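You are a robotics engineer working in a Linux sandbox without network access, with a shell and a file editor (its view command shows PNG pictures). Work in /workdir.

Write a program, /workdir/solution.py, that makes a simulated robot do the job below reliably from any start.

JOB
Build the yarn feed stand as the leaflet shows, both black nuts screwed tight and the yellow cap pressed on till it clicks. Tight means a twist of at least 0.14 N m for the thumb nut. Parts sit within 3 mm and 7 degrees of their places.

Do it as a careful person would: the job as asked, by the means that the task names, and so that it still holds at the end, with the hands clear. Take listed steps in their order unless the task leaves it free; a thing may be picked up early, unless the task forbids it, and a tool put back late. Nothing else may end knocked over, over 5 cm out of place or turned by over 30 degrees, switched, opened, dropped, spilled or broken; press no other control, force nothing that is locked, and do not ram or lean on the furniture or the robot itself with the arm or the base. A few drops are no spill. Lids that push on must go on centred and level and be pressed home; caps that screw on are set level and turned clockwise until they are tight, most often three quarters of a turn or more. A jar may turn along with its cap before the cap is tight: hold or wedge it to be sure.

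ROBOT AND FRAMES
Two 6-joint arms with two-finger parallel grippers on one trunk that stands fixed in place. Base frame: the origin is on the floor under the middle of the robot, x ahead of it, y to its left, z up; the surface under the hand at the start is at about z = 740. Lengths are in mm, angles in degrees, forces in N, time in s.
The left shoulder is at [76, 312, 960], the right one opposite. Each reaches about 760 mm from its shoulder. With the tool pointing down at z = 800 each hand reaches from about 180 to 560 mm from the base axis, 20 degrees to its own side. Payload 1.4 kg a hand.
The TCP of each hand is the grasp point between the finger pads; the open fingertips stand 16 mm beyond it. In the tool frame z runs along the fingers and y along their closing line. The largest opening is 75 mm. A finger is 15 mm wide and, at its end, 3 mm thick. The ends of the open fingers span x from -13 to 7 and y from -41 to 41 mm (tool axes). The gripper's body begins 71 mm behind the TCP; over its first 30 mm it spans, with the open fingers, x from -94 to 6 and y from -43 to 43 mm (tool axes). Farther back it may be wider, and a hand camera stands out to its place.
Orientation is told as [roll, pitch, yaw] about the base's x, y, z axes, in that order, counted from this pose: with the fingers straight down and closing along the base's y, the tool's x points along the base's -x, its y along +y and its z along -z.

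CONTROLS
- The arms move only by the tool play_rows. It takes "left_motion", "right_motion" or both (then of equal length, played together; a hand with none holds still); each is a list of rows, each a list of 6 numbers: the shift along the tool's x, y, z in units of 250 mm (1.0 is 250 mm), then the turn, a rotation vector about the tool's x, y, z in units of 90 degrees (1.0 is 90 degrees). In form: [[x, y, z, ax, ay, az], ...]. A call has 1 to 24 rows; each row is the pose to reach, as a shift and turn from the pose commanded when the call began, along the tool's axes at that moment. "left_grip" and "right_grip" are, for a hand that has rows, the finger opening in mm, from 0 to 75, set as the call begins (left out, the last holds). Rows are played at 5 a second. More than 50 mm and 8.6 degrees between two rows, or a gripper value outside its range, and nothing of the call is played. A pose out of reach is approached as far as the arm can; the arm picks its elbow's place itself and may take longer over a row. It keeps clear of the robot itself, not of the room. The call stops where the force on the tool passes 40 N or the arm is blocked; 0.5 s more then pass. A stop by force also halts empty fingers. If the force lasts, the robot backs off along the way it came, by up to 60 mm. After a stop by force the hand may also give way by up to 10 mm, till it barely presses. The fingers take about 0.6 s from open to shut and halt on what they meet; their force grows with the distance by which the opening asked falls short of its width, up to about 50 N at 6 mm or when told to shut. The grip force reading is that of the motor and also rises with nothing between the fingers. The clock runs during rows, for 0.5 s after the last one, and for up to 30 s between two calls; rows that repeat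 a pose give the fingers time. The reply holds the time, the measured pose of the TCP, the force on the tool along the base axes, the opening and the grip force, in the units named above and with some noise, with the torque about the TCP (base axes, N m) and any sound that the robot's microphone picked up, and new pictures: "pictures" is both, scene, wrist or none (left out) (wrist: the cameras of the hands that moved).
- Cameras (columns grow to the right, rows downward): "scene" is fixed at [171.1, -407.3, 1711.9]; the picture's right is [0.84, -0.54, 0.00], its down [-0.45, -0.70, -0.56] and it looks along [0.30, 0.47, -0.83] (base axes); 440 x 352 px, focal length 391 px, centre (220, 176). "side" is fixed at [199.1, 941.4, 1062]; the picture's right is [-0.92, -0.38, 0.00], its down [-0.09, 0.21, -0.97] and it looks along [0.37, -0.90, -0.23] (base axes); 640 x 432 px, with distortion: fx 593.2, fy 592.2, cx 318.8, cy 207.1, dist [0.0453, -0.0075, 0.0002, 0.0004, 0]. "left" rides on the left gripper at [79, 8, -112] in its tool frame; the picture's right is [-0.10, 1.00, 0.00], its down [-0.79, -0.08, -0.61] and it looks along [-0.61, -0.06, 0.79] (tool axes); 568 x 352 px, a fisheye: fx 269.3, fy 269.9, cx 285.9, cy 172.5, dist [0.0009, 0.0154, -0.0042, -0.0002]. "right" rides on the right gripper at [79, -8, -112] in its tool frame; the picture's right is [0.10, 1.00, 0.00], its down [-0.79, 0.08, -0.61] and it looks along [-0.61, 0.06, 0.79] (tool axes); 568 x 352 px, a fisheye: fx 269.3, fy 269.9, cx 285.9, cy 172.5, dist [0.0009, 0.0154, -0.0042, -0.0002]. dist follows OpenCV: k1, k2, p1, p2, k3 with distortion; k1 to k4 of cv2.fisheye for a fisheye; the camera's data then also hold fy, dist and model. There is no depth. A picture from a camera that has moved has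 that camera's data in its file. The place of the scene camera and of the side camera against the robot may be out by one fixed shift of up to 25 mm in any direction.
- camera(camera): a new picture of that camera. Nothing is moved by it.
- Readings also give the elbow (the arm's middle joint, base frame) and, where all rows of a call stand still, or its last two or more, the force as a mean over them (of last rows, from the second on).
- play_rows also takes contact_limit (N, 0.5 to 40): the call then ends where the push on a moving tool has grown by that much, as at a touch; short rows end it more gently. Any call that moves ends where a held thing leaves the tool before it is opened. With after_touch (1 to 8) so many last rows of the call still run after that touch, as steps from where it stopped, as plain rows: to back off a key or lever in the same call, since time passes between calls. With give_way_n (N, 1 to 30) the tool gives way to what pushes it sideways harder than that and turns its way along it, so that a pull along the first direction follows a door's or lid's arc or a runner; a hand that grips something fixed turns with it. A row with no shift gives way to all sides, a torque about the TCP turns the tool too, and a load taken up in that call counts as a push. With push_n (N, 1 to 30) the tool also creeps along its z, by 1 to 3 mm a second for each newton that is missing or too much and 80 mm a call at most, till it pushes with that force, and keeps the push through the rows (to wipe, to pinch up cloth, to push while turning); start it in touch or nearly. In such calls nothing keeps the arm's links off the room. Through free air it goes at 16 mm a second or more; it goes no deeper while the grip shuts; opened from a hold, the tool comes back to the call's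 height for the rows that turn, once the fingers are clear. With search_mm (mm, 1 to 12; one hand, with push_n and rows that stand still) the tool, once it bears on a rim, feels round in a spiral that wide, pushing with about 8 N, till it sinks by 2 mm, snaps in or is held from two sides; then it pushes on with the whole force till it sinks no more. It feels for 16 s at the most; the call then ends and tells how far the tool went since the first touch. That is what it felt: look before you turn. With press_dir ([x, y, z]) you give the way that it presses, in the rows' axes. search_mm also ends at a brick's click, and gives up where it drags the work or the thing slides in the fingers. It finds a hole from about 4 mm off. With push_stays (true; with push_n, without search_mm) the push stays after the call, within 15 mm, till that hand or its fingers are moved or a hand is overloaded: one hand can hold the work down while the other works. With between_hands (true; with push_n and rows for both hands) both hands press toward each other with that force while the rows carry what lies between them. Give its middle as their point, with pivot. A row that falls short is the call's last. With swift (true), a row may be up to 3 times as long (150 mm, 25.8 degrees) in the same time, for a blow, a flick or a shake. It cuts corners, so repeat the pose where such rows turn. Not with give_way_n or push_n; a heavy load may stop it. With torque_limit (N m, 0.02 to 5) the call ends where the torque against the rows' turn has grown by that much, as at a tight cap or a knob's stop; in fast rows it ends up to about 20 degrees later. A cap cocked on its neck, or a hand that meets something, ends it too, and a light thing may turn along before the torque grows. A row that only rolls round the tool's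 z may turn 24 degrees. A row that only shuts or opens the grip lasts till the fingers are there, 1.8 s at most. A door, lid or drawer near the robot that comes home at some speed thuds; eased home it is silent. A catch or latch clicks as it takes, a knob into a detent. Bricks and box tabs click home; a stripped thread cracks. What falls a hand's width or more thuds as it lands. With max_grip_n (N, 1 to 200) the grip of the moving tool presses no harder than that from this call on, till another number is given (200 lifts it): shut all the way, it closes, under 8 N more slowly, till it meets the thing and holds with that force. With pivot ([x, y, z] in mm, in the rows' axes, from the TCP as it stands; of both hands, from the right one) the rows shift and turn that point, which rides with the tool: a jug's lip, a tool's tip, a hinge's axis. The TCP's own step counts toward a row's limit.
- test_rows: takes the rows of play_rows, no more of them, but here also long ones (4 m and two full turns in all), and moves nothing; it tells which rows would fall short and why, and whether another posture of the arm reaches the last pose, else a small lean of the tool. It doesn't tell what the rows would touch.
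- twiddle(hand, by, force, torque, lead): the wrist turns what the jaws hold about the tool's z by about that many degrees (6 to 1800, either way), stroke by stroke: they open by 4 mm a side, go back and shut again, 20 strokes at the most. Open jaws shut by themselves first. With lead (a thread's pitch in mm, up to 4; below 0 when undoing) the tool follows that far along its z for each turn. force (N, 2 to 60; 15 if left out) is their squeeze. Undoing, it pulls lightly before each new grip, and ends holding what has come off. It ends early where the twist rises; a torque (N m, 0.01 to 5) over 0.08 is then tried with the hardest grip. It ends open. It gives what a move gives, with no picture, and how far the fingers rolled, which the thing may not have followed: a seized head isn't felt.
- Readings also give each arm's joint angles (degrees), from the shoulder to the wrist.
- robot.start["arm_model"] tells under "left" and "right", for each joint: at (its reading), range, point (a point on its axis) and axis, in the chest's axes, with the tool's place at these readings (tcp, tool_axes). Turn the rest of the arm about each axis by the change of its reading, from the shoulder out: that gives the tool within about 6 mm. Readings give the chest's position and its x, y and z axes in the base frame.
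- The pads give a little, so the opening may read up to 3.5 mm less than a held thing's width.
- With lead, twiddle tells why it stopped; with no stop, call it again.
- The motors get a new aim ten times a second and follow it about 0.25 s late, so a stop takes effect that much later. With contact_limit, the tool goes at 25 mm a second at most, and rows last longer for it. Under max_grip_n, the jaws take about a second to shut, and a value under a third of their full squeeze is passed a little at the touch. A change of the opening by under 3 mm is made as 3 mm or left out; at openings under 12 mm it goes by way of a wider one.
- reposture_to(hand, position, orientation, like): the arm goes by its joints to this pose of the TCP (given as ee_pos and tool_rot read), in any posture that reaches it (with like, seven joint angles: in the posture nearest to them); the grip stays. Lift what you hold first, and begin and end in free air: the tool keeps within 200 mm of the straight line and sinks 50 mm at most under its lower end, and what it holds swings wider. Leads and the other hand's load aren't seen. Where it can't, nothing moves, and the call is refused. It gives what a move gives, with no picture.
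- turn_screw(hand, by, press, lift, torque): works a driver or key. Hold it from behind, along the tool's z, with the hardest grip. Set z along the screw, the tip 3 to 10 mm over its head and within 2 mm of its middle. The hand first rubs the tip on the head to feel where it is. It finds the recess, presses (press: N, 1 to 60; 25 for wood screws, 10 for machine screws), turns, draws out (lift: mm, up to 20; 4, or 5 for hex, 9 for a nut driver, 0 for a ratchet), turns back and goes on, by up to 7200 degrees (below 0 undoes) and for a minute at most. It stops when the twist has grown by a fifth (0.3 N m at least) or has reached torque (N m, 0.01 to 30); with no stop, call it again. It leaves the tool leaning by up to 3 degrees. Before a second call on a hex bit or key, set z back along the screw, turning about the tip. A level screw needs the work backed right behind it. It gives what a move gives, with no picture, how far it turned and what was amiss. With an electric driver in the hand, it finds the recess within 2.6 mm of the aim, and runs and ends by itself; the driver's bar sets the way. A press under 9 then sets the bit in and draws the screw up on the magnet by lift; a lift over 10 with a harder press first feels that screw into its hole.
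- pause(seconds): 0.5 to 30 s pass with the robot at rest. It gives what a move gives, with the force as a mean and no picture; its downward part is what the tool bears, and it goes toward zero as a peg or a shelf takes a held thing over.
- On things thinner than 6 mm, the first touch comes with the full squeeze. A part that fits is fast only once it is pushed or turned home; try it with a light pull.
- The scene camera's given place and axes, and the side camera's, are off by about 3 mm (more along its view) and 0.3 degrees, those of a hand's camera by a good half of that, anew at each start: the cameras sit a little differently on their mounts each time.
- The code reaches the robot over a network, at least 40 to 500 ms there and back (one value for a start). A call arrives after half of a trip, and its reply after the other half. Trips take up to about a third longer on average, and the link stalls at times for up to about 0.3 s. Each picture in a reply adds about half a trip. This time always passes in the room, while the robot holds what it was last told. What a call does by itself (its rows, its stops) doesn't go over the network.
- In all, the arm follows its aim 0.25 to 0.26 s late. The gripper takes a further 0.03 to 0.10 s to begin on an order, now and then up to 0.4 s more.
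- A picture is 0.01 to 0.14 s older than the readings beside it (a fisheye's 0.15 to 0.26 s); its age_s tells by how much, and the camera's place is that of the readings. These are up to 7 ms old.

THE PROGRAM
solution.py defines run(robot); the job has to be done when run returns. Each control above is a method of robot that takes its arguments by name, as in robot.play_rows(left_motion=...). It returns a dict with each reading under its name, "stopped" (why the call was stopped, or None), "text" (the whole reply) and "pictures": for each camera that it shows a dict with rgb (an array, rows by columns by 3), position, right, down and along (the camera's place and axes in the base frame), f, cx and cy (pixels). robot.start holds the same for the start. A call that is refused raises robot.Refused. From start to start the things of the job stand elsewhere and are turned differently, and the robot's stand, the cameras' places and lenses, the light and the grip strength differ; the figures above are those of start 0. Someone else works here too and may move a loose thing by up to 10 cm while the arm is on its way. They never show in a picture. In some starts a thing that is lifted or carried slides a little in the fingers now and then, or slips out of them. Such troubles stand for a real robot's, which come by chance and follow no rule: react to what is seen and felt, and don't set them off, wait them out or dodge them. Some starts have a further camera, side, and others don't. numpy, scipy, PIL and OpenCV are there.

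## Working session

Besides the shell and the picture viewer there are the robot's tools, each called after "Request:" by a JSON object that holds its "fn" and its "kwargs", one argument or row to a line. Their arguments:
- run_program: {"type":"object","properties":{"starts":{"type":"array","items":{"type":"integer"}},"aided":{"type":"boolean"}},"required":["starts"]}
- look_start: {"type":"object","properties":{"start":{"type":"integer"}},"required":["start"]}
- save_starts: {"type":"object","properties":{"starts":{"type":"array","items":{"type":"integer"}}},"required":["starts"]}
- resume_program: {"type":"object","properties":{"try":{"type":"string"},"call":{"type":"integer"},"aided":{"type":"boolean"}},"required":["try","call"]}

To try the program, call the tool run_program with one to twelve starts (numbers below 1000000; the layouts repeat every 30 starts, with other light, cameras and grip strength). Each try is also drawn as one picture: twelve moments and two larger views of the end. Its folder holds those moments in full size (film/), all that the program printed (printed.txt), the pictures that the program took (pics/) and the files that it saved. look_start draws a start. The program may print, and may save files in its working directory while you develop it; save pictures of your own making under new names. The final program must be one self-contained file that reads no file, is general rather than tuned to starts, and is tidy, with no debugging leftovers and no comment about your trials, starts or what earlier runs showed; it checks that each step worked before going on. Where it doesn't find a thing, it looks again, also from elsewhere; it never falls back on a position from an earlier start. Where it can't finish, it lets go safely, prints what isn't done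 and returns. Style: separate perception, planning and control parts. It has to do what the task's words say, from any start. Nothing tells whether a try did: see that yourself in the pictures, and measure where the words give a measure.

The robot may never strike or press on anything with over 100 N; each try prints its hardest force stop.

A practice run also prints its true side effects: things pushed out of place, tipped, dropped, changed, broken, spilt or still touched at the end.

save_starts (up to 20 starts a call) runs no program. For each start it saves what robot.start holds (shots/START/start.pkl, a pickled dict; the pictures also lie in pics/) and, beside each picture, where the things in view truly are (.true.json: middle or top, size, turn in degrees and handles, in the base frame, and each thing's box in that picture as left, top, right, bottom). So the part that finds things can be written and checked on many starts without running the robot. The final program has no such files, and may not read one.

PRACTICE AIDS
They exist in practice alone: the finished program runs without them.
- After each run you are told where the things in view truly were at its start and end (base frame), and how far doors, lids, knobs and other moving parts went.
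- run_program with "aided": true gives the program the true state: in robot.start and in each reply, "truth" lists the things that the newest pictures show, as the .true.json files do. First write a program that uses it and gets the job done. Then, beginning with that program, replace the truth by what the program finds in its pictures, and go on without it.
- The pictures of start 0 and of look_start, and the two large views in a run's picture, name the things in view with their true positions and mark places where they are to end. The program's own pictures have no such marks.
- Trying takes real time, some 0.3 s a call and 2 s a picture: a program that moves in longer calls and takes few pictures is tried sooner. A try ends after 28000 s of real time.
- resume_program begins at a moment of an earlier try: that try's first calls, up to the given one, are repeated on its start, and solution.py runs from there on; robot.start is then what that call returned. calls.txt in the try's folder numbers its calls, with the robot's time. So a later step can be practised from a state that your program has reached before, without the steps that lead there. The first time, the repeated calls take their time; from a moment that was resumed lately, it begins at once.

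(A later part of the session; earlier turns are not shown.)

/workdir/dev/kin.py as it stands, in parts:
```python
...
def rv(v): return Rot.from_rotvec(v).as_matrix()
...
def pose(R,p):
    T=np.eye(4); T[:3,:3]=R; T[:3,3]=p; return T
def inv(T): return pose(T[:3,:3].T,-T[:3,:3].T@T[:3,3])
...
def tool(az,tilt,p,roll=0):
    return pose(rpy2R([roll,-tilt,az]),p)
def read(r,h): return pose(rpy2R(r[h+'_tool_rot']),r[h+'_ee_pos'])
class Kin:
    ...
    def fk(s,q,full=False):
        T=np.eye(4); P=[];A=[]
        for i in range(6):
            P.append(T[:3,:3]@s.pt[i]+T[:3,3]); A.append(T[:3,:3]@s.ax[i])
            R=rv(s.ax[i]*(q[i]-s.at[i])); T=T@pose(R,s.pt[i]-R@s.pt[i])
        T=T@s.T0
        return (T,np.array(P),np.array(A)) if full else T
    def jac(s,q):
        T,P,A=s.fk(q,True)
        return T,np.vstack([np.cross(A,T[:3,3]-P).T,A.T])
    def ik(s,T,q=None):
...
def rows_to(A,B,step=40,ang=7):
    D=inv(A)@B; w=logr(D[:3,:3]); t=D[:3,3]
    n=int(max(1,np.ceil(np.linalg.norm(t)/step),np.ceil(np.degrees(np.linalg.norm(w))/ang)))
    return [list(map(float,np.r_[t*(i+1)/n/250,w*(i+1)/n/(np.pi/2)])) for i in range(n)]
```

```bash
cd /workdir && cat > tmp/a2.py <<'E'
import sys; sys.path.insert(0,'dev')
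from kin import *
import pickle
np.set_printoptions(precision=2,suppress=True,linewidth=200)
S,LOG=pickle.load(open(sys.argv[1]+'/log.pkl','rb'))
K={h:Kin(S,h) for h in('left','right')}
q00=None
for i,(tag,h,T,r) in enumerate(LOG):
    q=np.radians(np.array(r[h+'_joint angles'])[K[h].k]); F,J=K[h].jac(q); M=read(r,h)
    qc,_=K[h].ik(T,q); qm,_=K[h].ik(M,q)
    if q00 is None: q00=qc
    if tag=='step':
        if i<45: print(tag,'%.1f'%np.degrees(qc-q00)[0],np.degrees(q-q00).round(1))
    elif tag=='away' or (tag=='unpress' and i%3): pass
    else: print(tag,'z%.0f'%T[2,3],'dp',(M[:3,3]-T[:3,3]).round(1),'dq',np.degrees(q-qc).round(1),'F',r.get(h+'_mean force',r[h+'_ft_force']),r['stopped'] or '')
E
python3 tmp/a2.py runs/004_start0
```

```text
go z880 dp [-6.6  1.1  1.6] dq [-0.1 -1.   1.1  0.6 -0.6 -0.8] F [-3.5, 1.5, -1.2] 
pause z880 dp [-5.1  1.4  2.5] dq [-0.2 -1.   0.9  0.6 -0.6 -0.7] F [-3.53, 0.51, -0.27] 
pause z880 dp [-5.   1.3  2.5] dq [-0.2 -0.9  0.9  0.5 -0.6 -0.7] F [-3.67, 0.73, -0.48] 
pause z880 dp [-4.9  1.3  2.6] dq [-0.2 -0.9  0.8  0.5 -0.6 -0.7] F [-3.67, 0.84, -0.09] 
pause z880 dp [-4.7  1.3  2.6] dq [-0.2 -0.9  0.8  0.5 -0.6 -0.7] F [-3.21, 0.55, -0.43] 
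pause z880 dp [-4.6  1.3  2.7] dq [-0.2 -0.9  0.8  0.5 -0.6 -0.7] F [-3.44, 0.34, -0.12] 
pause z880 dp [-4.6  1.3  2.8] dq [-0.2 -0.9  0.8  0.5 -0.6 -0.7] F [-3.17, 0.89, 0.05] 
pause z880 dp [-4.2  1.3  3. ] dq [-0.2 -0.9  0.7  0.5 -0.6 -0.7] F [-2.98, 0.65, -0.28] 
pause z880 dp [-4.1  1.2  3.1] dq [-0.2 -0.9  0.7  0.5 -0.6 -0.6] F [-3.02, 0.67, -0.09] 
step 0.3 [-0.  -0.5  0.7  0.4 -0.4 -0.2]
step 0.6 [ 0.1 -0.4  0.6  0.4 -0.3  0.1]
step 0.9 [ 0.6 -0.2  0.7  0.4  0.2  0.6]
step 1.2 [0.8 0.5 0.7 0.9 0.4 0.8]
step 1.5 [1.1 0.5 1.  0.9 0.9 1.1]
step 1.8 [1.4 0.7 1.3 1.1 1.  1.1]
step 2.1 [1.6 0.9 2.  1.2 1.2 1.5]
step 2.4 [2.  1.6 2.  1.8 1.6 2. ]
step 2.7 [2.4 1.8 2.1 2.4 2.  2.1]
step 3.0 [2.6 1.9 2.9 2.4 2.4 2.5]
step 2.7 [2.6 2.  2.9 2.4 2.3 2.5]
step 2.4 [2.4 1.9 2.9 2.4 2.3 2.4]
step 2.1 [2.3 1.9 2.9 2.4 2.2 2.4]
step 1.8 [2.3 1.9 2.6 2.4 2.2 2.4]
step 1.5 [1.7 1.9 2.2 2.1 2.1 2. ]
step 1.2 [1.5 1.8 1.9 1.9 1.8 1.6]
step 0.9 [1.2 1.8 1.6 1.6 1.7 1.2]
step 0.6 [0.8 1.8 1.6 1.2 1.2 0.9]
step 0.3 [0.5 1.7 1.2 1.  0.8 0.6]
step 0.0 [0.4 1.7 0.7 0.8 0.8 0.6]
step -0.3 [-0.   1.3  0.5  0.3  0.3  0.1]
step -0.6 [-0.3  1.   0.4 -0.1  0.1 -0.2]
step -0.9 [-0.6  0.9 -0.6 -0.3 -0.3 -0.5]
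step -1.2 [-0.9  0.1 -0.6 -0.9 -0.5 -0.9]
step -1.5 [-1.2  0.1 -0.6 -0.9 -0.9 -1.2]
step -1.8 [-1.5 -0.1 -1.2 -0.9 -1.1 -1.5]
step -2.1 [-1.8 -0.7 -1.3 -1.5 -1.5 -1.8]
step -2.4 [-2.1 -0.9 -1.4 -1.9 -1.8 -2.1]
step -2.7 [-2.4 -0.9 -2.3 -1.9 -2.1 -2.3]
step -3.0 [-2.7 -1.  -2.3 -2.1 -2.4 -2.6]
step -2.7 [-2.7 -1.3 -2.3 -2.4 -2.3 -2.6]
step -2.4 [-2.5 -1.3 -2.3 -2.4 -2.2 -2.5]
step -2.1 [-2.4 -1.3 -2.3 -2.4 -2.3 -2.5]
step -1.8 [-2.2 -1.2 -2.3 -2.4 -2.2 -2.5]
step -1.5 [-1.9 -1.2 -2.2 -1.9 -2.1 -2. ]
step -1.2 [-1.4 -1.2 -1.7 -1.8 -1.6 -1.6]
back z880 dp [-2.5  2.7 -6.8] dq [-0.2  1.3 -0.5  1.   0.3 -0.3] F [3.7, -1.2, 0.2] 
dither z880 dp [-2.   1.4 -8.6] dq [-0.   1.1  0.2 -0.   0.3  0. ] F [3.0, -0.7, -1.3] 
back z880 dp [-3.7 -1.2 -6.9] dq [ 0.1  0.7  0.5 -0.  -0.5 -0.6] F [-0.6, 0.0, -2.0] 
dither z880 dp [-1.7 -1.  -3.8] dq [ 0.2  0.6 -0.1  0.4 -0.1  0.1] F [0.3, 0.2, 0.2] 
back z880 dp [-0.6 -2.   4.4] dq [ 0.2 -0.3 -0.5  0.9 -0.1  0.1] F [0.7, 0.5, 0.5] 
dither z880 dp [-2.8 -0.3 -1.7] dq [ 0.1 -0.   0.4  0.2 -0.1  0. ] F [-1.1, 0.0, -0.2] 
back z880 dp [ -4.4  -0.2 -13. ] dq [ 0.1  0.9  1.6 -1.4 -0.1  0. ] F [0.6, -0.3, -1.8] 
dither z880 dp [-0.4 -0.3 -5.3] dq [ 0.1  0.9 -0.1 -0.   0.1  0.1] F [1.7, -0.9, 0.7] 
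back z880 dp [-0.7 -1.5  4.6] dq [ 0.2 -1.3  1.2 -1.   0.   0.3] F [-3.7, 1.1, -0.3] 
dither z880 dp [-2.1 -1.2  1.2] dq [ 0.2 -0.4  0.3  0.1  0.   0.2] F [-2.2, 0.3, -0.7] 
back z880 dp [-3.9 -0.2 -9.8] dq [ 0.1  1.6 -0.3  0.9 -0.2 -0.5] F [4.2, -0.2, 0.0] 
dither z880 dp [-4.  1. -7.] dq [-0.1  0.8  0.4  0.2 -0.2  0. ] F [0.6, -0.3, -0.6] 
go z800 dp [-7.2  3.2 -6.2] dq [-0.6  0.8  0.3  0.7 -0.9 -0.8] F [1.7, 0.3, -0.8] 
press z795 dp [-0.9  1.6 -0.5] dq [-0.5  0.1 -0.   0.2 -0.8 -0.7] F [2.01, 0.35, 0.17] 
press z790 dp [2.5 0.8 4.6] dq [-0.5 -0.7 -0.3  0.5 -0.8 -0.7] F [0.85, 0.48, 0.75] 
press z785 dp [4.1 0.2 7.8] dq [-0.5 -1.2 -0.4  0.4 -0.8 -0.7] F [0.22, 0.44, 1.83] 
press z780 dp [4.7 0.  8.2] dq [-0.5 -1.2 -0.5  0.6 -0.8 -0.6] F [0.22, 0.49, 1.46] 
press z775 dp [ 4.9 -0.4  8.1] dq [-0.4 -1.1 -0.5  0.6 -0.8 -0.6] F [0.27, 0.35, 1.49] 
press z770 dp [ 4.7 -0.4  8.2] dq [-0.4 -1.1 -0.5  0.5 -0.8 -0.6] F [0.08, 0.37, 1.63] 
press z765 dp [ 4.1 -0.2  6.9] dq [-0.4 -1.  -0.3  0.4 -0.8 -0.6] F [0.5, 0.67, 1.16] 
press z760 dp [ 4.3 -0.5  6.9] dq [-0.4 -1.  -0.4  0.3 -0.8 -0.5] F [0.09, 0.49, 1.66] 
press z755 dp [ 3.9 -0.5  6.7] dq [-0.4 -1.1 -0.3  0.3 -0.8 -0.5] F [0.55, 0.53, 1.52] 
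press z750 dp [ 4.1 -0.7  9.2] dq [-0.4 -1.5 -0.3  1.  -0.8 -0.5] F [-0.92, 0.46, 5.23] 
press z745 dp [ 4.1 -0.9 13.7] dq [-0.3 -2.3 -0.4  1.9 -0.8 -0.5] F [-2.13, 1.59, 9.1] 
press z740 dp [ 4.1 -0.7 17.9] dq [-0.3 -3.1 -0.6  2.9 -0.7 -0.5] F [-4.21, 1.87, 14.03] 
press z735 dp [ 4.1 -0.7 22.4] dq [-0.3 -4.  -0.6  3.8 -0.7 -0.5] F [-4.86, 2.52, 17.83] 
press z730 dp [ 4.  -0.7 26.9] dq [-0.3 -4.9 -0.7  4.7 -0.7 -0.5] F [-6.09, 2.93, 22.64] 
press z725 dp [ 4.  -0.7 31.4] dq [-0.3 -5.7 -0.7  5.6 -0.7 -0.5] F [-8.51, 3.88, 27.45] 
press z720 dp [ 3.6 -0.6 35.2] dq [-0.3 -6.4 -0.9  6.6 -0.7 -0.5] F [-9.8, 3.78, 31.6] 
press z715 dp [ 2.3 -0.3 37.5] dq [-0.3 -6.8 -1.1  7.8 -0.7 -0.5] F [-10.55, 4.0, 33.98] 
press z710 dp [ 4.2 -0.4 48.9] dq [-0.4 -9.  -1.2  9.7 -0.8 -0.6] F [-11.22, 4.75, 38.01] stopped in row 3 (left hand): the force on the tool passed its limit at 40 N (the readings are from after the stop); the commanded pose is now the measured one
unpress z725 dp [ 3.   0.  35.4] dq [-0.4 -6.3 -1.3  7.4 -0.8 -0.6] F [1.34, -0.07, -1.29] 
unpress z740 dp [-5.3  1.8 31.1] dq [-0.4 -5.6 -1.3  8.5 -0.8 -0.6] F [-0.22, 0.33, -1.85] 
unpress z755 dp [-4.4  1.3 31.7] dq [-0.3 -5.3 -2.1  8.8 -0.8 -0.6] F [-0.22, 0.02, -2.14] 
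unpress z770 dp [-4.1  2.  31.7] dq [-0.5 -4.8 -2.6  9.  -0.8 -0.6] F [-0.32, 0.05, -1.97] 
unpress z785 dp [-4.4  1.8 30.9] dq [-0.4 -4.5 -3.   8.9 -0.8 -0.6] F [-0.13, -0.1, -1.74] 
unpress z800 dp [-4.1  2.  31.1] dq [-0.5 -4.  -3.3  8.9 -0.8 -0.6] F [0.31, -0.16, -2.03] 
unpress z815 dp [-3.2  1.4 30.6] dq [-0.4 -3.3 -4.   9.  -0.8 -0.6] F [0.26, -0.03, -1.87] 
go z800 dp [ 4.6  0.  48.4] dq [-0.5 -5.8 -5.1 10.5 -0.8 -0.6] F [0.1, -0.1, 1.9] 
contact z730 dp [ 5.5 -0.7 49.6] dq [-0.4 -8.6 -2.1  9.8 -0.8 -0.6] F [-1.0, 0.3, 2.1] 
zero z730 dp [ 5.6 -0.7 49.5] dq [-0.4 -8.6 -2.1  9.7 -0.8 -0.6] F [0.11, 0.11, 1.64] 
push z730 dp [ 5.3 -1.  28.1] dq [-0.3 -4.8 -1.3  5.4 -0.8 -0.6] F [-1.29, 0.43, 6.06] 
zero z730 dp [ 5.3 -1.  28.1] dq [-0.3 -4.8 -1.3  5.4 -0.8 -0.6] F [-3.19, 1.0, 13.39] 
up z730 dp [-4.   2.2 41.8] dq [-0.5 -7.7 -1.4 10.2 -0.8 -0.6] F [0.52, 0.21, -1.96] 
repost z880 dp [12.2 -5.  12.5] dq [ 0.4 -1.5  0.3 -2.9  0.1  0.3] F [-2.4, 0.4, 0.3] 
zero z880 dp [ 1.5 -2.8  6. ] dq [ 0.3 -0.9  0.3 -0.4  0.1  0.2] F [-1.78, 0.0, -0.07] 
```

```bash
cd /workdir && cat > dev/exp3.py <<'E'
import pickle,os,sys
np.set_printoptions(precision=2,suppress=True,linewidth=200)
LOG=[]
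def run(robot):
    S=robot.start
    K={h:Kin(S,h) for h in('left','right')}
    cmd={h:read(S,h) for h in K}
    rng=np.random.default_rng(0)
    def path(h,qs,tag,**k):
        Ts=[K[h].fk(q) for q in qs]
        rows=[rows_to(cmd[h],T,1e3,1e3)[0] for T in Ts]
        r=robot.play_rows(**{h+'_motion':rows},**k); cmd[h]=Ts[-1]
        LOG.append((tag,h,cmd[h],r)); return r
    def go(h,T,tag,hold=1,**k):
        rows=rows_to(cmd[h],T); rows+=[rows[-1]]*hold
        r=robot.play_rows(**{h+'_motion':rows},**k)
        cmd[h]=T
        LOG.append((tag,h,T,r))
        return r
    qof=lambda r,h: np.radians(np.array(r[h+'_joint angles'])[K[h].k])
    for h,T0 in(('left',tool(-28,15,[470,70,890])),('right',tool(35,45,[540,100,900]))):
        home=cmd[h]
        q0,e=K[h].ik(T0); print(e,np.degrees(q0))
        go(h,T0,'go')
        d=np.radians([2,-4,-3,3,2,2])*np.array([1,-1,1,1,1,1])
        for i in range(10):
            q=q0+np.radians(rng.uniform(-.4,.4,6))
            r=path(h,[q-d*.5,q-d,q-d,q-d*.67,q-d*.33,q,q,q],'all')
        for i in range(10):
            q=q0+np.radians(rng.uniform(-.4,.4,6))
            r=path(h,[q-d*.5,q-d,q-d]+[q-d*a for a in np.linspace(1,0,9)[1:]]+[q,q],'allslow')
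        qn=qof(r,h)
        r=path(h,[qn]*2,'relax')
        for i in range(3): LOG.append(('pause',h,cmd[h],robot.pause(seconds=2)))
        for j,a in((3,3),(4,2.5),(0,1.5),(2,3.5)):
            for i in range(8):
                q=qn.copy(); q[j]+=np.radians(rng.uniform(-.4,.4)); dd=np.zeros(6); dd[j]=np.radians(a)
                r=path(h,[q-dd,q-dd,q-dd*.5,q,q,q],'j%d'%j)
            qn[j]=qof(r,h)[j]; path(h,[qn]*2,'relax')
        q=qn.copy()
        for i in range(6):
            q[1]+=np.radians(.8); path(h,[q]*2,'sh')
        for i in range(5):
            q[1]-=np.radians(1.5); path(h,[q]*2,'sh')
        go(h,home,'go')
    pickle.dump((S,LOG),open('log.pkl','wb'))
E
cat dev/kin.py dev/exp3.py > solution.py
cat > tmp/a3.py <<'E'
import sys; sys.path.insert(0,'dev')
from kin import *
import pickle,itertools
np.set_printoptions(precision=2,suppress=True,linewidth=200)
S,LOG=pickle.load(open(sys.argv[1]+'/log.pkl','rb'))
K={h:Kin(S,h) for h in('left','right')}
for (tag,h),g in itertools.groupby(LOG,lambda e:e[:2]):
    D=[];Q=[];P=[];QQ=[]
    for _,_,T,r in g:
        q=np.radians(np.array(r[h+'_joint angles'])[K[h].k]); M=read(r,h); qc,_=K[h].ik(T,q)
        D.append(M[:3,3]-T[:3,3]);Q.append(np.degrees(q-qc));P.append(M[:3,3]);QQ.append(np.degrees(q))
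    D=np.array(D);Q=np.array(Q)
    if tag in('relax','pause','sh'):
        for p,q,dq in zip(P,QQ,Q): print(' ',tag,p,q,dq.round(1))
    elif tag!='go': print(tag,h,'dp',D.mean(0),'sd',D[1:].std(0),'dq',Q.mean(0),'sd',Q[1:].std(0))
E
```

```text
(no output)
```

Request:
{"fn": "run_program", "kwargs": {
  "starts": [0]
}}

```text
start 0: the program ran to its end; ended at 300 s after 146 calls; force stops 0; side effects: none; picture: runs/005_start0/film.png
truly, at the start (base frame, mm): feed stand base middle [494.0, 27.0, 779.0], turned -89.0 degrees; tension disc middle [480.0, 360.0, 752.0], turned -96.0 degrees; wax ring middle [469.0, 250.0, 754.0], turned -96.0 degrees; brass weight middle [486.0, 414.0, 753.0], turned -96.0 degrees; cone seat middle [590.0, 250.0, 745.0], turned -100.0 degrees; yarn cone middle [734.0, -234.0, 785.0], turned -63.0 degrees; tension disc middle [488.0, -258.0, 752.0], turned -90.0 degrees; wax ring middle [488.0, -148.0, 754.0], turned -90.0 degrees; brass weight middle [488.0, -313.0, 753.0], turned -90.0 degrees; cone seat middle [606.0, -158.0, 745.0], turned -90.0 degrees; yarn cone middle [650.0, 165.0, 785.0], turned -128.0 degrees; square mast middle [735.0, -97.0, 837.0], turned -106.0 degrees; guide bar middle [593.0, 416.0, 747.0], turned -96.0 degrees; thumb nut middle [475.0, 305.0, 754.0], turned -96.0 degrees; thumb nut middle [488.0, -203.0, 754.0], turned -90.0 degrees; mast cap middle [431.0, -228.0, 748.0], turned -71.0 degrees
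truly, at the end (base frame, mm): feed stand base middle [494.0, 27.0, 779.0], turned -89.0 degrees; tension disc middle [480.0, 360.0, 752.0], turned -96.0 degrees; wax ring middle [469.0, 250.0, 754.0], turned -96.0 degrees; brass weight middle [486.0, 414.0, 753.0], turned -96.0 degrees; cone seat middle [590.0, 250.0, 745.0], turned -100.0 degrees; yarn cone middle [734.0, -234.0, 785.0], turned -63.0 degrees; tension disc middle [488.0, -258.0, 752.0], turned -90.0 degrees; wax ring middle [488.0, -148.0, 754.0], turned -90.0 degrees; brass weight middle [488.0, -313.0, 753.0], turned -90.0 degrees; cone seat middle [606.0, -158.0, 745.0], turned -90.0 degrees; yarn cone middle [650.0, 165.0, 785.0], turned -128.0 degrees; square mast middle [735.0, -97.0, 837.0], turned -106.0 degrees; guide bar middle [593.0, 416.0, 747.0], turned -96.0 degrees; thumb nut middle [475.0, 305.0, 754.0], turned -96.0 degrees; thumb nut middle [488.0, -203.0, 754.0], turned -90.0 degrees; mast cap middle [431.0, -228.0, 748.0], turned -71.0 degrees
0.009823254436987743 [29.29 42.7  65.72 56.59 90.34  1.26]
0.00047677314200204494 [40.58 54.43 52.18 28.53 93.92  3.93]
```

```bash
cd /workdir && python3 tmp/a3.py runs/005_start0
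```

```text
all left dp [0.44 0.66 5.57] sd [0.53 0.56 0.78] dq [-0.29 -1.15  0.79 -0.56 -0.63 -0.56] sd [0.09 0.21 0.34 0.26 0.06 0.14]
allslow left dp [0.38 1.5  5.6 ] sd [0.75 0.46 0.87] dq [-0.37 -1.32  1.07 -0.69 -0.65 -0.49] sd [0.05 0.15 0.27 0.24 0.08 0.06]
  relax [470.2  71.4 893.9] [29.  41.6 66.7 56.  89.8  0.4] [-0.1 -0.  -0.1  0.1 -0.1  0. ]
  pause [470.   71.4 893.8] [29.  41.6 66.7 56.  89.8  0.4] [-0.1 -0.  -0.1  0.1 -0.1  0. ]
  pause [469.9  71.5 893.7] [29.  41.6 66.8 56.  89.8  0.4] [-0.1  0.   0.   0.1 -0.1 -0. ]
  pause [469.8  71.5 893.6] [29.  41.6 66.8 56.  89.8  0.4] [-0.1  0.   0.   0.1 -0.1 -0. ]
j3 left dp [ 2.71 -1.02  0.16] sd [0.58 0.33 0.11] dq [-0.09  0.    0.04 -0.69 -0.1   0.  ] sd [0.03 0.   0.05 0.14 0.   0.  ]
  relax [473.6  69.8 893.8] [29.  41.6 66.9 54.9 89.8  0.4] [-0.1  0.   0.1  0.  -0.1 -0. ]
j4 left dp [-0.78 -0.96 -0.28] sd [0.14 0.36 0.06] dq [-0.09  0.    0.1  -0.   -0.69 -0.  ] sd [0.05 0.   0.   0.   0.09 0.  ]
  relax [472.6  68.  893.8] [29.  41.6 66.9 54.9 89.2  0.4] [-0.1  0.   0.1  0.  -0.1 -0. ]
j0 left dp [ 1.24  2.59 -0.23] sd [0.08 0.26 0.13] dq [-0.38  0.    0.07 -0.01 -0.1  -0.  ] sd [0.02 0.   0.04 0.03 0.   0.  ]
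  relax [475.7  73.  894.1] [28.3 41.6 66.9 54.9 89.2  0.3] [-0.1  0.   0.1  0.  -0.1 -0.1]
j2 left dp [ 1.6  -0.43  2.09] sd [2.21 1.21 2.71] dq [-0.06  0.   -0.38  0.05 -0.1  -0.03] sd [0.05 0.   0.53 0.09 0.   0.05]
  relax [475.8  73.1 894.5] [28.3 41.6 66.8 54.9 89.2  0.4] [-0.1  0.  -0.   0.  -0.1  0. ]
  sh [474.6  73.2 892.5] [28.3 41.6 67.1 54.8 89.2  0.4] [-0.1 -0.8  0.3 -0.1 -0.1 -0. ]
  sh [473.8  74.1 887.4] [28.3 42.2 67.2 54.7 89.2  0.4] [-0.1 -1.   0.4 -0.2 -0.1 -0. ]
  sh [473.7  74.1 884.6] [28.3 42.6 67.2 54.7 89.2  0.4] [-0.1 -1.4  0.4 -0.2 -0.1 -0. ]
  sh [472.   75.3 875.1] [28.3 43.8 67.2 54.8 89.2  0.4] [-0.1 -1.   0.4 -0.1 -0.1 -0. ]
  sh [471.1  74.9 871.4] [28.4 44.2 67.2 54.8 89.2  0.4] [ 0.  -1.4  0.4 -0.1 -0.1 -0. ]
  sh [468.9  75.9 861.7] [28.4 45.5 67.2 54.8 89.2  0.4] [ 0.  -0.9  0.4 -0.1 -0.1 -0. ]
  sh [470.9  75.5 864.6] [28.3 45.4 66.7 55.  89.2  0.4] [-0.1  0.5 -0.1  0.1 -0.1 -0. ]
  sh [470.7  74.6 865.7] [28.4 45.3 66.6 55.1 89.2  0.4] [-0.   1.9 -0.2  0.2 -0.1 -0. ]
  sh [473.6  73.3 882.8] [28.4 43.2 66.5 55.2 89.2  0.4] [-0.   1.3 -0.3  0.3 -0.1 -0. ]
  sh [474.9  72.5 891.5] [28.4 42.2 66.4 55.3 89.3  0.4] [ 0.   1.8 -0.4  0.4 -0.  -0. ]
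  sh [476.4  72.1 902.9] [28.4 40.7 66.5 55.2 89.2  0.4] [-0.   1.8 -0.3  0.3 -0.1 -0. ]
all right dp [ 1.63 -0.18 11.02] sd [0.74 0.98 1.29] dq [-0.23 -1.52  1.09 -1.01 -0.63 -0.48] sd [0.1  0.14 0.34 0.18 0.12 0.07]
allslow right dp [ 2.37 -1.14 10.92] sd [0.84 0.24 0.96] dq [-0.37 -1.52  1.07 -1.01 -0.72 -0.6 ] sd [0.06 0.19 0.32 0.33 0.06 0.09]
  relax [544.4 100.  917.7] [40.2 52.3 53.5 26.8 93.3  3.5] [-0.1 -0.1 -0.   0.1 -0.1 -0.1]
  pause [544.3 100.  917.6] [40.2 52.3 53.5 26.8 93.3  3.5] [-0.1 -0.1 -0.   0.1 -0.1 -0.1]
  pause [544.2  99.9 917.5] [40.2 52.3 53.5 26.8 93.3  3.5] [-0.1 -0.1 -0.   0.1 -0.1 -0.1]
  pause [544.2  99.9 917.4] [40.2 52.3 53.5 26.8 93.3  3.5] [-0.1 -0.1 -0.   0.1 -0.1 -0.1]
j3 right dp [2.84 1.51 2.15] sd [0.54 0.7  1.29] dq [-0.09 -0.09  0.18 -1.07 -0.1  -0.06] sd [0.03 0.03 0.21 0.24 0.   0.05]
  relax [545.5 102.3 917.9] [40.3 52.3 53.8 25.7 93.3  3.6] [ 0.  -0.1  0.3  0.  -0.1 -0. ]
j4 right dp [-1.3   0.48 -1.53] sd [0.14 0.21 0.22] dq [-0.05 -0.08  0.29 -0.01 -0.66 -0.1 ] sd [0.05 0.   0.05 0.03 0.12 0.  ]
  relax [544.9 103.8 918.5] [40.3 52.3 53.8 25.6 92.8  3.6] [ 0.  -0.1  0.3 -0.1  0.   0. ]
j0 right dp [ 1.6  -2.42 -0.64] sd [0.34 0.26 0.26] dq [-0.27 -0.08  0.19 -0.01  0.   -0.  ] sd [0.03 0.03 0.05 0.03 0.   0.  ]
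  relax [547.  101.9 919.1] [40.  52.3 53.6 25.7 92.8  3.6] [-0.1 -0.1  0.1  0.  -0.  -0. ]
j2 right dp [1.3  0.11 2.07] sd [1.61 1.13 4.2 ] dq [-0.09 -0.06 -0.24 -0.01 -0.    0.  ] sd [0.03 0.05 0.62 0.14 0.   0.  ]
  relax [547.8 103.  921.9] [40.  52.3 53.2 25.8 92.8  3.6] [-0.1 -0.1 -0.1  0.1 -0.   0. ]
  sh [547.8 102.5 921.3] [40.  52.3 53.4 25.7 92.7  3.6] [-0.1 -0.9  0.1  0.  -0.1  0. ]
  sh [547.6 102.5 914.7] [40.  53.  53.3 25.6 92.8  3.6] [-0.1 -1.  -0.  -0.1  0.   0. ]
  sh [547.1 102.1 908. ] [40.  53.6 53.3 25.6 92.8  3.6] [-0.1 -1.2 -0.  -0.1  0.   0. ]
  sh [546.6 101.6 899.9] [40.  54.4 53.4 25.6 92.8  3.6] [-0.1 -1.2  0.1 -0.1  0.   0. ]
  sh [545.3 101.1 885.5] [40.  55.7 53.4 25.5 92.8  3.6] [-0.1 -0.7  0.1 -0.2  0.   0. ]
  sh [545.3 101.  881.9] [40.  56.2 53.1 25.5 92.7  3.6] [-0.1 -1.  -0.2 -0.2 -0.1  0. ]
  sh [546.  100.8 882.8] [40.  56.1 53.1 25.6 92.7  3.6] [-0.1  0.4 -0.2 -0.1 -0.1 -0. ]
  sh [545.8 101.2 884.9] [40.  56.1 52.7 26.  92.8  3.6] [-0.1  1.9 -0.6  0.3  0.   0. ]
  sh [547.7 101.9 901.1] [40.  54.6 52.6 26.1 92.8  3.6] [-0.1  1.9 -0.7  0.4  0.   0. ]
  sh [548.3 103.5 917.1] [40.  53.2 52.5 26.1 92.8  3.6] [-0.1  2.  -0.8  0.4  0.   0. ]
  sh [548.8 103.9 933.2] [40.1 51.7 52.5 26.2 92.8  3.5] [ 0.   2.  -0.8  0.5  0.  -0.1]
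```

```bash
cd /workdir && cat > tmp/col.py <<'E'
import json,glob,pickle,numpy as np,cv2,collections
np.set_printoptions(precision=2,suppress=True,linewidth=200)
D=collections.defaultdict(list)
tiles=collections.defaultdict(list)
for i in range(30):
    s=pickle.load(open(f'shots/{i}/start.pkl','rb'))
    for c,p in s['pictures'].items():
        rgb=p['rgb']; hsv=cv2.cvtColor(cv2.GaussianBlur(rgb,(5,5),1),cv2.COLOR_RGB2HSV)
        g=(hsv[...,0]>50)&(hsv[...,0]<90)&(hsv[...,1]>60)&(hsv[...,2]>50)
        tab=np.median(rgb[g],0); D['table '+c].append(np.r_[tab,tab[0]/tab[1],tab[2]/tab[1]])
        if c in('left','right'):
            gr=cv2.cvtColor(rgb,cv2.COLOR_RGB2GRAY).astype(float)
            nz=np.median(abs(gr-cv2.GaussianBlur(gr,(0,0),1.5))[g])*1.48
            D['noise'].append([nz])
    tiles[i//10].append(np.hstack([s['pictures'][c]['rgb'][::-1,::-1][::2,::2] for c in('left','right')]))
for k,v in D.items():
    v=np.array(v); print(k,v.min(0),np.median(v,0),v.max(0))
cv2.imwrite('tmp/c.png',np.hstack([np.vstack(tiles[k][:7]) for k in range(3)])[:,:,::-1])
E
python3 tmp/col.py
```

```text
table scene [67.   89.   70.    0.67  0.76] [ 82.5  115.5   96.5    0.7    0.84] [101.   141.   123.     0.75   0.88]
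table right [64.   86.   68.    0.66  0.77] [ 91.   124.   104.     0.72   0.84] [113.   159.   142.     0.75   0.91]
noise [0.79] [1.3] [11.11]
table left [ 74.   103.    85.     0.68   0.8 ] [ 97.   133.5  113.     0.73   0.83] [140.   188.   153.     0.75   0.91]
table side [51.   72.   55.    0.68  0.76] [ 88.   123.5  101.5    0.72   0.83] [122.   173.   150.     0.75   0.9 ]
```

View /workdir/tmp/c.png

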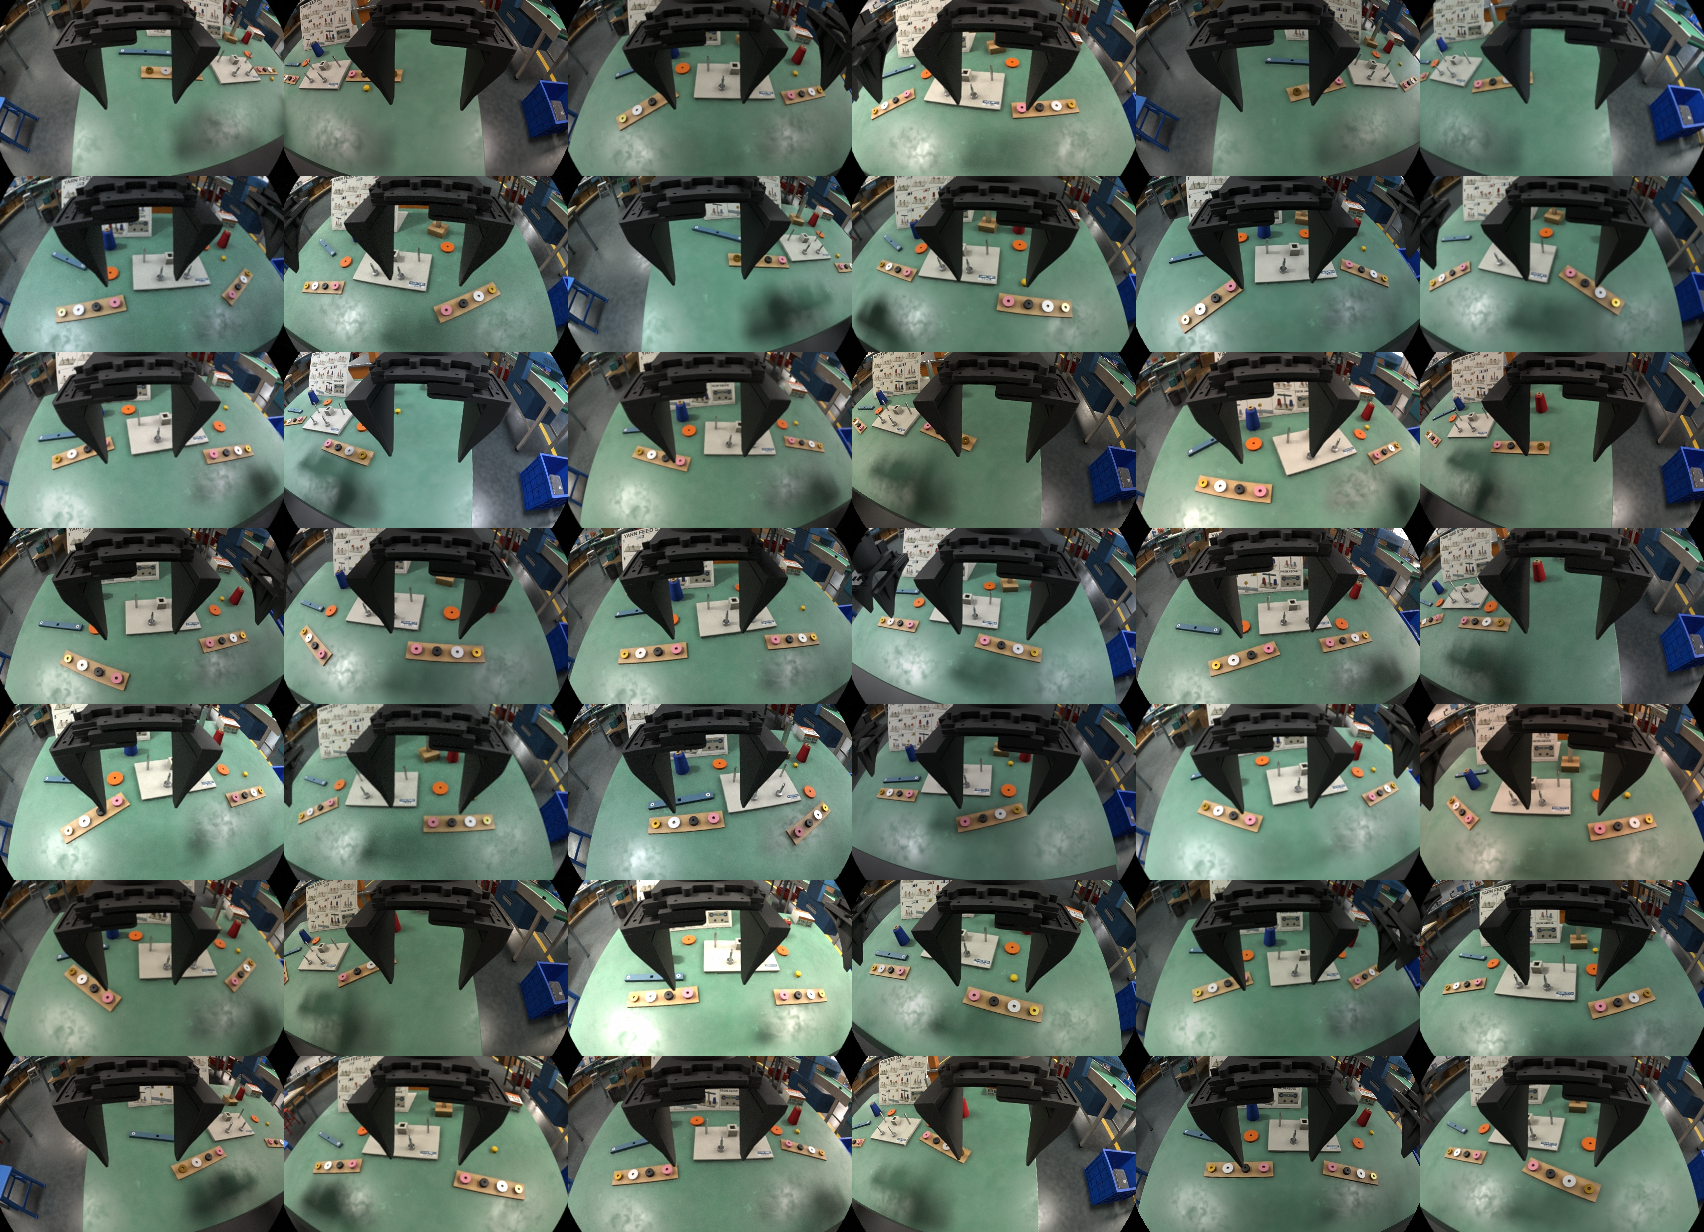

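```bash
cd /workdir && cat > dev/vis0.py <<'E'
import cv2, numpy as np
from kin import *
class Lens:
    def __init__(s,p):
        s.f=np.array([p['f'],p.get('fy',p['f'])]); s.c=np.array([p['cx'],p['cy']]); s.model=p.get('model'); s.k=np.array(p.get('dist',np.zeros(5)))
    def project(s,P):
        if s.model=='fisheye':
            r=np.hypot(P[...,0],P[...,1])+1e-9; t=np.arctan2(r,P[...,2]); t2=t*t; k=s.k
            d=t*(1+t2*(k[0]+t2*(k[1]+t2*(k[2]+t2*k[3]))))
            return P[...,:2]*(d/r)[...,None]*s.f+s.c
        x=P[...,:2]/np.maximum(P[...,2:],1e-3); r2=np.minimum((x*x).sum(-1,keepdims=True),2)
        return x*(1+s.k[0]*r2+s.k[1]*r2*r2)*s.f+s.c
    def ray(s,uv):
        x=(np.asarray(uv,float)-s.c)/s.f; d=np.linalg.norm(x,axis=-1,keepdims=True)+1e-9; t=d.copy(); k=s.k
        for i in range(8):
            t2=t*t
            t=d/(1+t2*(k[0]+t2*(k[1]+t2*(k[2]+t2*k[3])))) if s.model=='fisheye' else d/(1+k[0]*t2+k[1]*t2*t2)
        if s.model!='fisheye': t=np.arctan(t)
        return np.concatenate([x/d*np.sin(t),np.cos(t)],-1)
def campose(p): return pose(Rot.from_matrix(np.c_[p['right'],p['down'],p['along']]).as_matrix(),p['position'])
def app(T,P): return np.asarray(P)@T[:3,:3].T+T[:3,3]
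def twist(x): return pose(rv(x[3:]),x[:3])
def planar(x,y,z,yaw): return pose(rv([0,0,np.radians(yaw)]),[x,y,z])
def line(a,b,n):
    a,b=np.array(a,float),np.array(b,float); t=(np.arange(n)+.5)/n
    return a+t[:,None]*(b-a),np.tile((b-a)/n,(n,1))
def circle(x,y,z,r,n):
    a=(np.arange(n)+.5)*2*np.pi/n; c,s=np.cos(a),np.sin(a)
    return np.c_[x+r*c,y+r*s,z+0*a],np.c_[-s,c,0*a]*2*np.pi*r/n
def rect(x,y,z,a,b,na,nb):
    C=[(x-a,y-b,z),(x+a,y-b,z),(x+a,y+b,z),(x-a,y+b,z)]
    return cat([line(C[i],C[(i+1)%4],(na,nb)[i%2]) for i in range(4)])
def cat(L): return np.vstack([l[0] for l in L]),np.vstack([l[1] for l in L])
def boxplanes(x,y,a,b,z0,z1): return np.array([[1,0,0,x+a],[-1,0,0,a-x],[0,1,0,y+b],[0,-1,0,b-y],[0,0,1,z1],[0,0,-1,-z0]],float)
def drumplanes(x,y,z0,z1,r0,r1,n=16):
    a=np.arange(n)*2*np.pi/n; c,s=np.cos(a),np.sin(a); k=(r0-r1)/(z1-z0); f=np.cos(np.pi/n)
    return np.vstack([np.c_[c,s,k*f+0*a,c*x+s*y+(r0+k*z0)*f],[[0,0,1,z1],[0,0,-1,-z0]]])
def flanks(x,y,z0,z1,r0,r1,eye,n):
    d=np.hypot(eye[0]-x,eye[1]-y); r=r0+(r1-r0)*(eye[2]-z0)/(z1-z0)
    a0=np.arctan2(eye[1]-y,eye[0]-x); b=np.arccos(np.clip(r/d,-1,1))
    return cat([line((x+r0*np.cos(a),y+r0*np.sin(a),z0),(x+r1*np.cos(a),y+r1*np.sin(a),z1),n) for a in(a0-b,a0+b)])
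def hidden(P,eye,planes):
    D=eye-P; L=np.linalg.norm(D,axis=1,keepdims=True); D=D/L
    den=D@planes[:,:3].T; num=planes[:,3]-P@planes[:,:3].T
    t=num/np.where(abs(den)<1e-9,1e-9,den)
    enter=np.where(den<-1e-9,t,-np.inf).max(1); leave=np.where(den>=-1e-9,t,np.inf).min(1)
    return (leave-np.maximum(enter,0)>.3)&(enter<L[:,0])
def find_edges(img,uv,nrm,R,sig):
    s=np.arange(-R-1,R+1.01,.5); tang=nrm[:,::-1]*[1,-1]; prof=0
    for o in(-1,0,1):
        G=(uv[:,None]+s[None,:,None]*nrm[:,None]+o*tang[:,None]).astype(np.float32)
        prof=prof+cv2.remap(img,G[...,0],G[...,1],cv2.INTER_CUBIC)/3
    g=np.linalg.norm(prof[:,2:]-prof[:,:-2],axis=2); s=s[1:-1]
    pk=(g[:,1:-1]>=g[:,:-2])&(g[:,1:-1]>g[:,2:])
    sc=np.where(pk,np.sqrt(g[:,1:-1])*np.exp(-.5*(s[1:-1]/sig)**2),0); k=sc.argmax(1)+1; i=np.arange(len(uv))
    a,b,c=g[i,k-1],g[i,k],g[i,k+1]
    return s[k]+.25*(a-c)/np.minimum(a-2*b+c,-1e-6),np.where(sc.max(1)>0,b,0)
E
cat > tmp/gm.py <<'E'
import sys; sys.path.insert(0,'dev')
from vis0 import *
import pickle
S,LOG=pickle.load(open('runs/003_start0/log.pkl','rb'))
for h in('left','right'):
    ims=np.array([r['pictures'][h]['rgb'] for hh,T,r in LOG if hh==h and h in r['pictures']]).astype(float)
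    m=np.percentile(ims.max(3),85,axis=0)
    cv2.imwrite(f'tmp/mask_{h}.png',((m<75)*255).astype(np.uint8))
    X=np.array([inv(read(r,h))@campose(r['pictures'][h]) for hh,T,r in LOG if hh==h and h in r['pictures']]); print(X.mean(0))
    cv2.imwrite(f'tmp/mean_{h}.png',np.clip(np.median(ims,0)*2,0,255)[:,:,::-1].astype(np.uint8))
a=np.hstack([cv2.imread(f'tmp/mean_{h}.png') for h in('left','right')])
a=cv2.resize(a,None,fx=1.6,fy=1.6,interpolation=cv2.INTER_CUBIC)
cv2.imwrite('tmp/c.png',a)
E
python3 tmp/gm.py
```

```text
[[-9.62410517e-02 -7.87512878e-01 -6.08736699e-01  7.85994033e+01]
 [ 9.95357142e-01 -7.54992634e-02 -5.96936637e-02  7.61222139e+00]
 [ 1.05049453e-03 -6.11655672e-01  7.91122786e-01 -1.13172037e+02]
 [ 0.00000000e+00  0.00000000e+00  0.00000000e+00  1.00000000e+00]]
[[ 9.83833765e-02 -7.87586081e-01 -6.08299572e-01  7.91651982e+01]
 [ 9.95147829e-01  7.84173630e-02  5.94204969e-02 -7.96863929e+00]
 [ 9.02653059e-04 -6.11194256e-01  7.91479649e-01 -1.12123121e+02]
 [ 0.00000000e+00  0.00000000e+00  0.00000000e+00  1.00000000e+00]]
```

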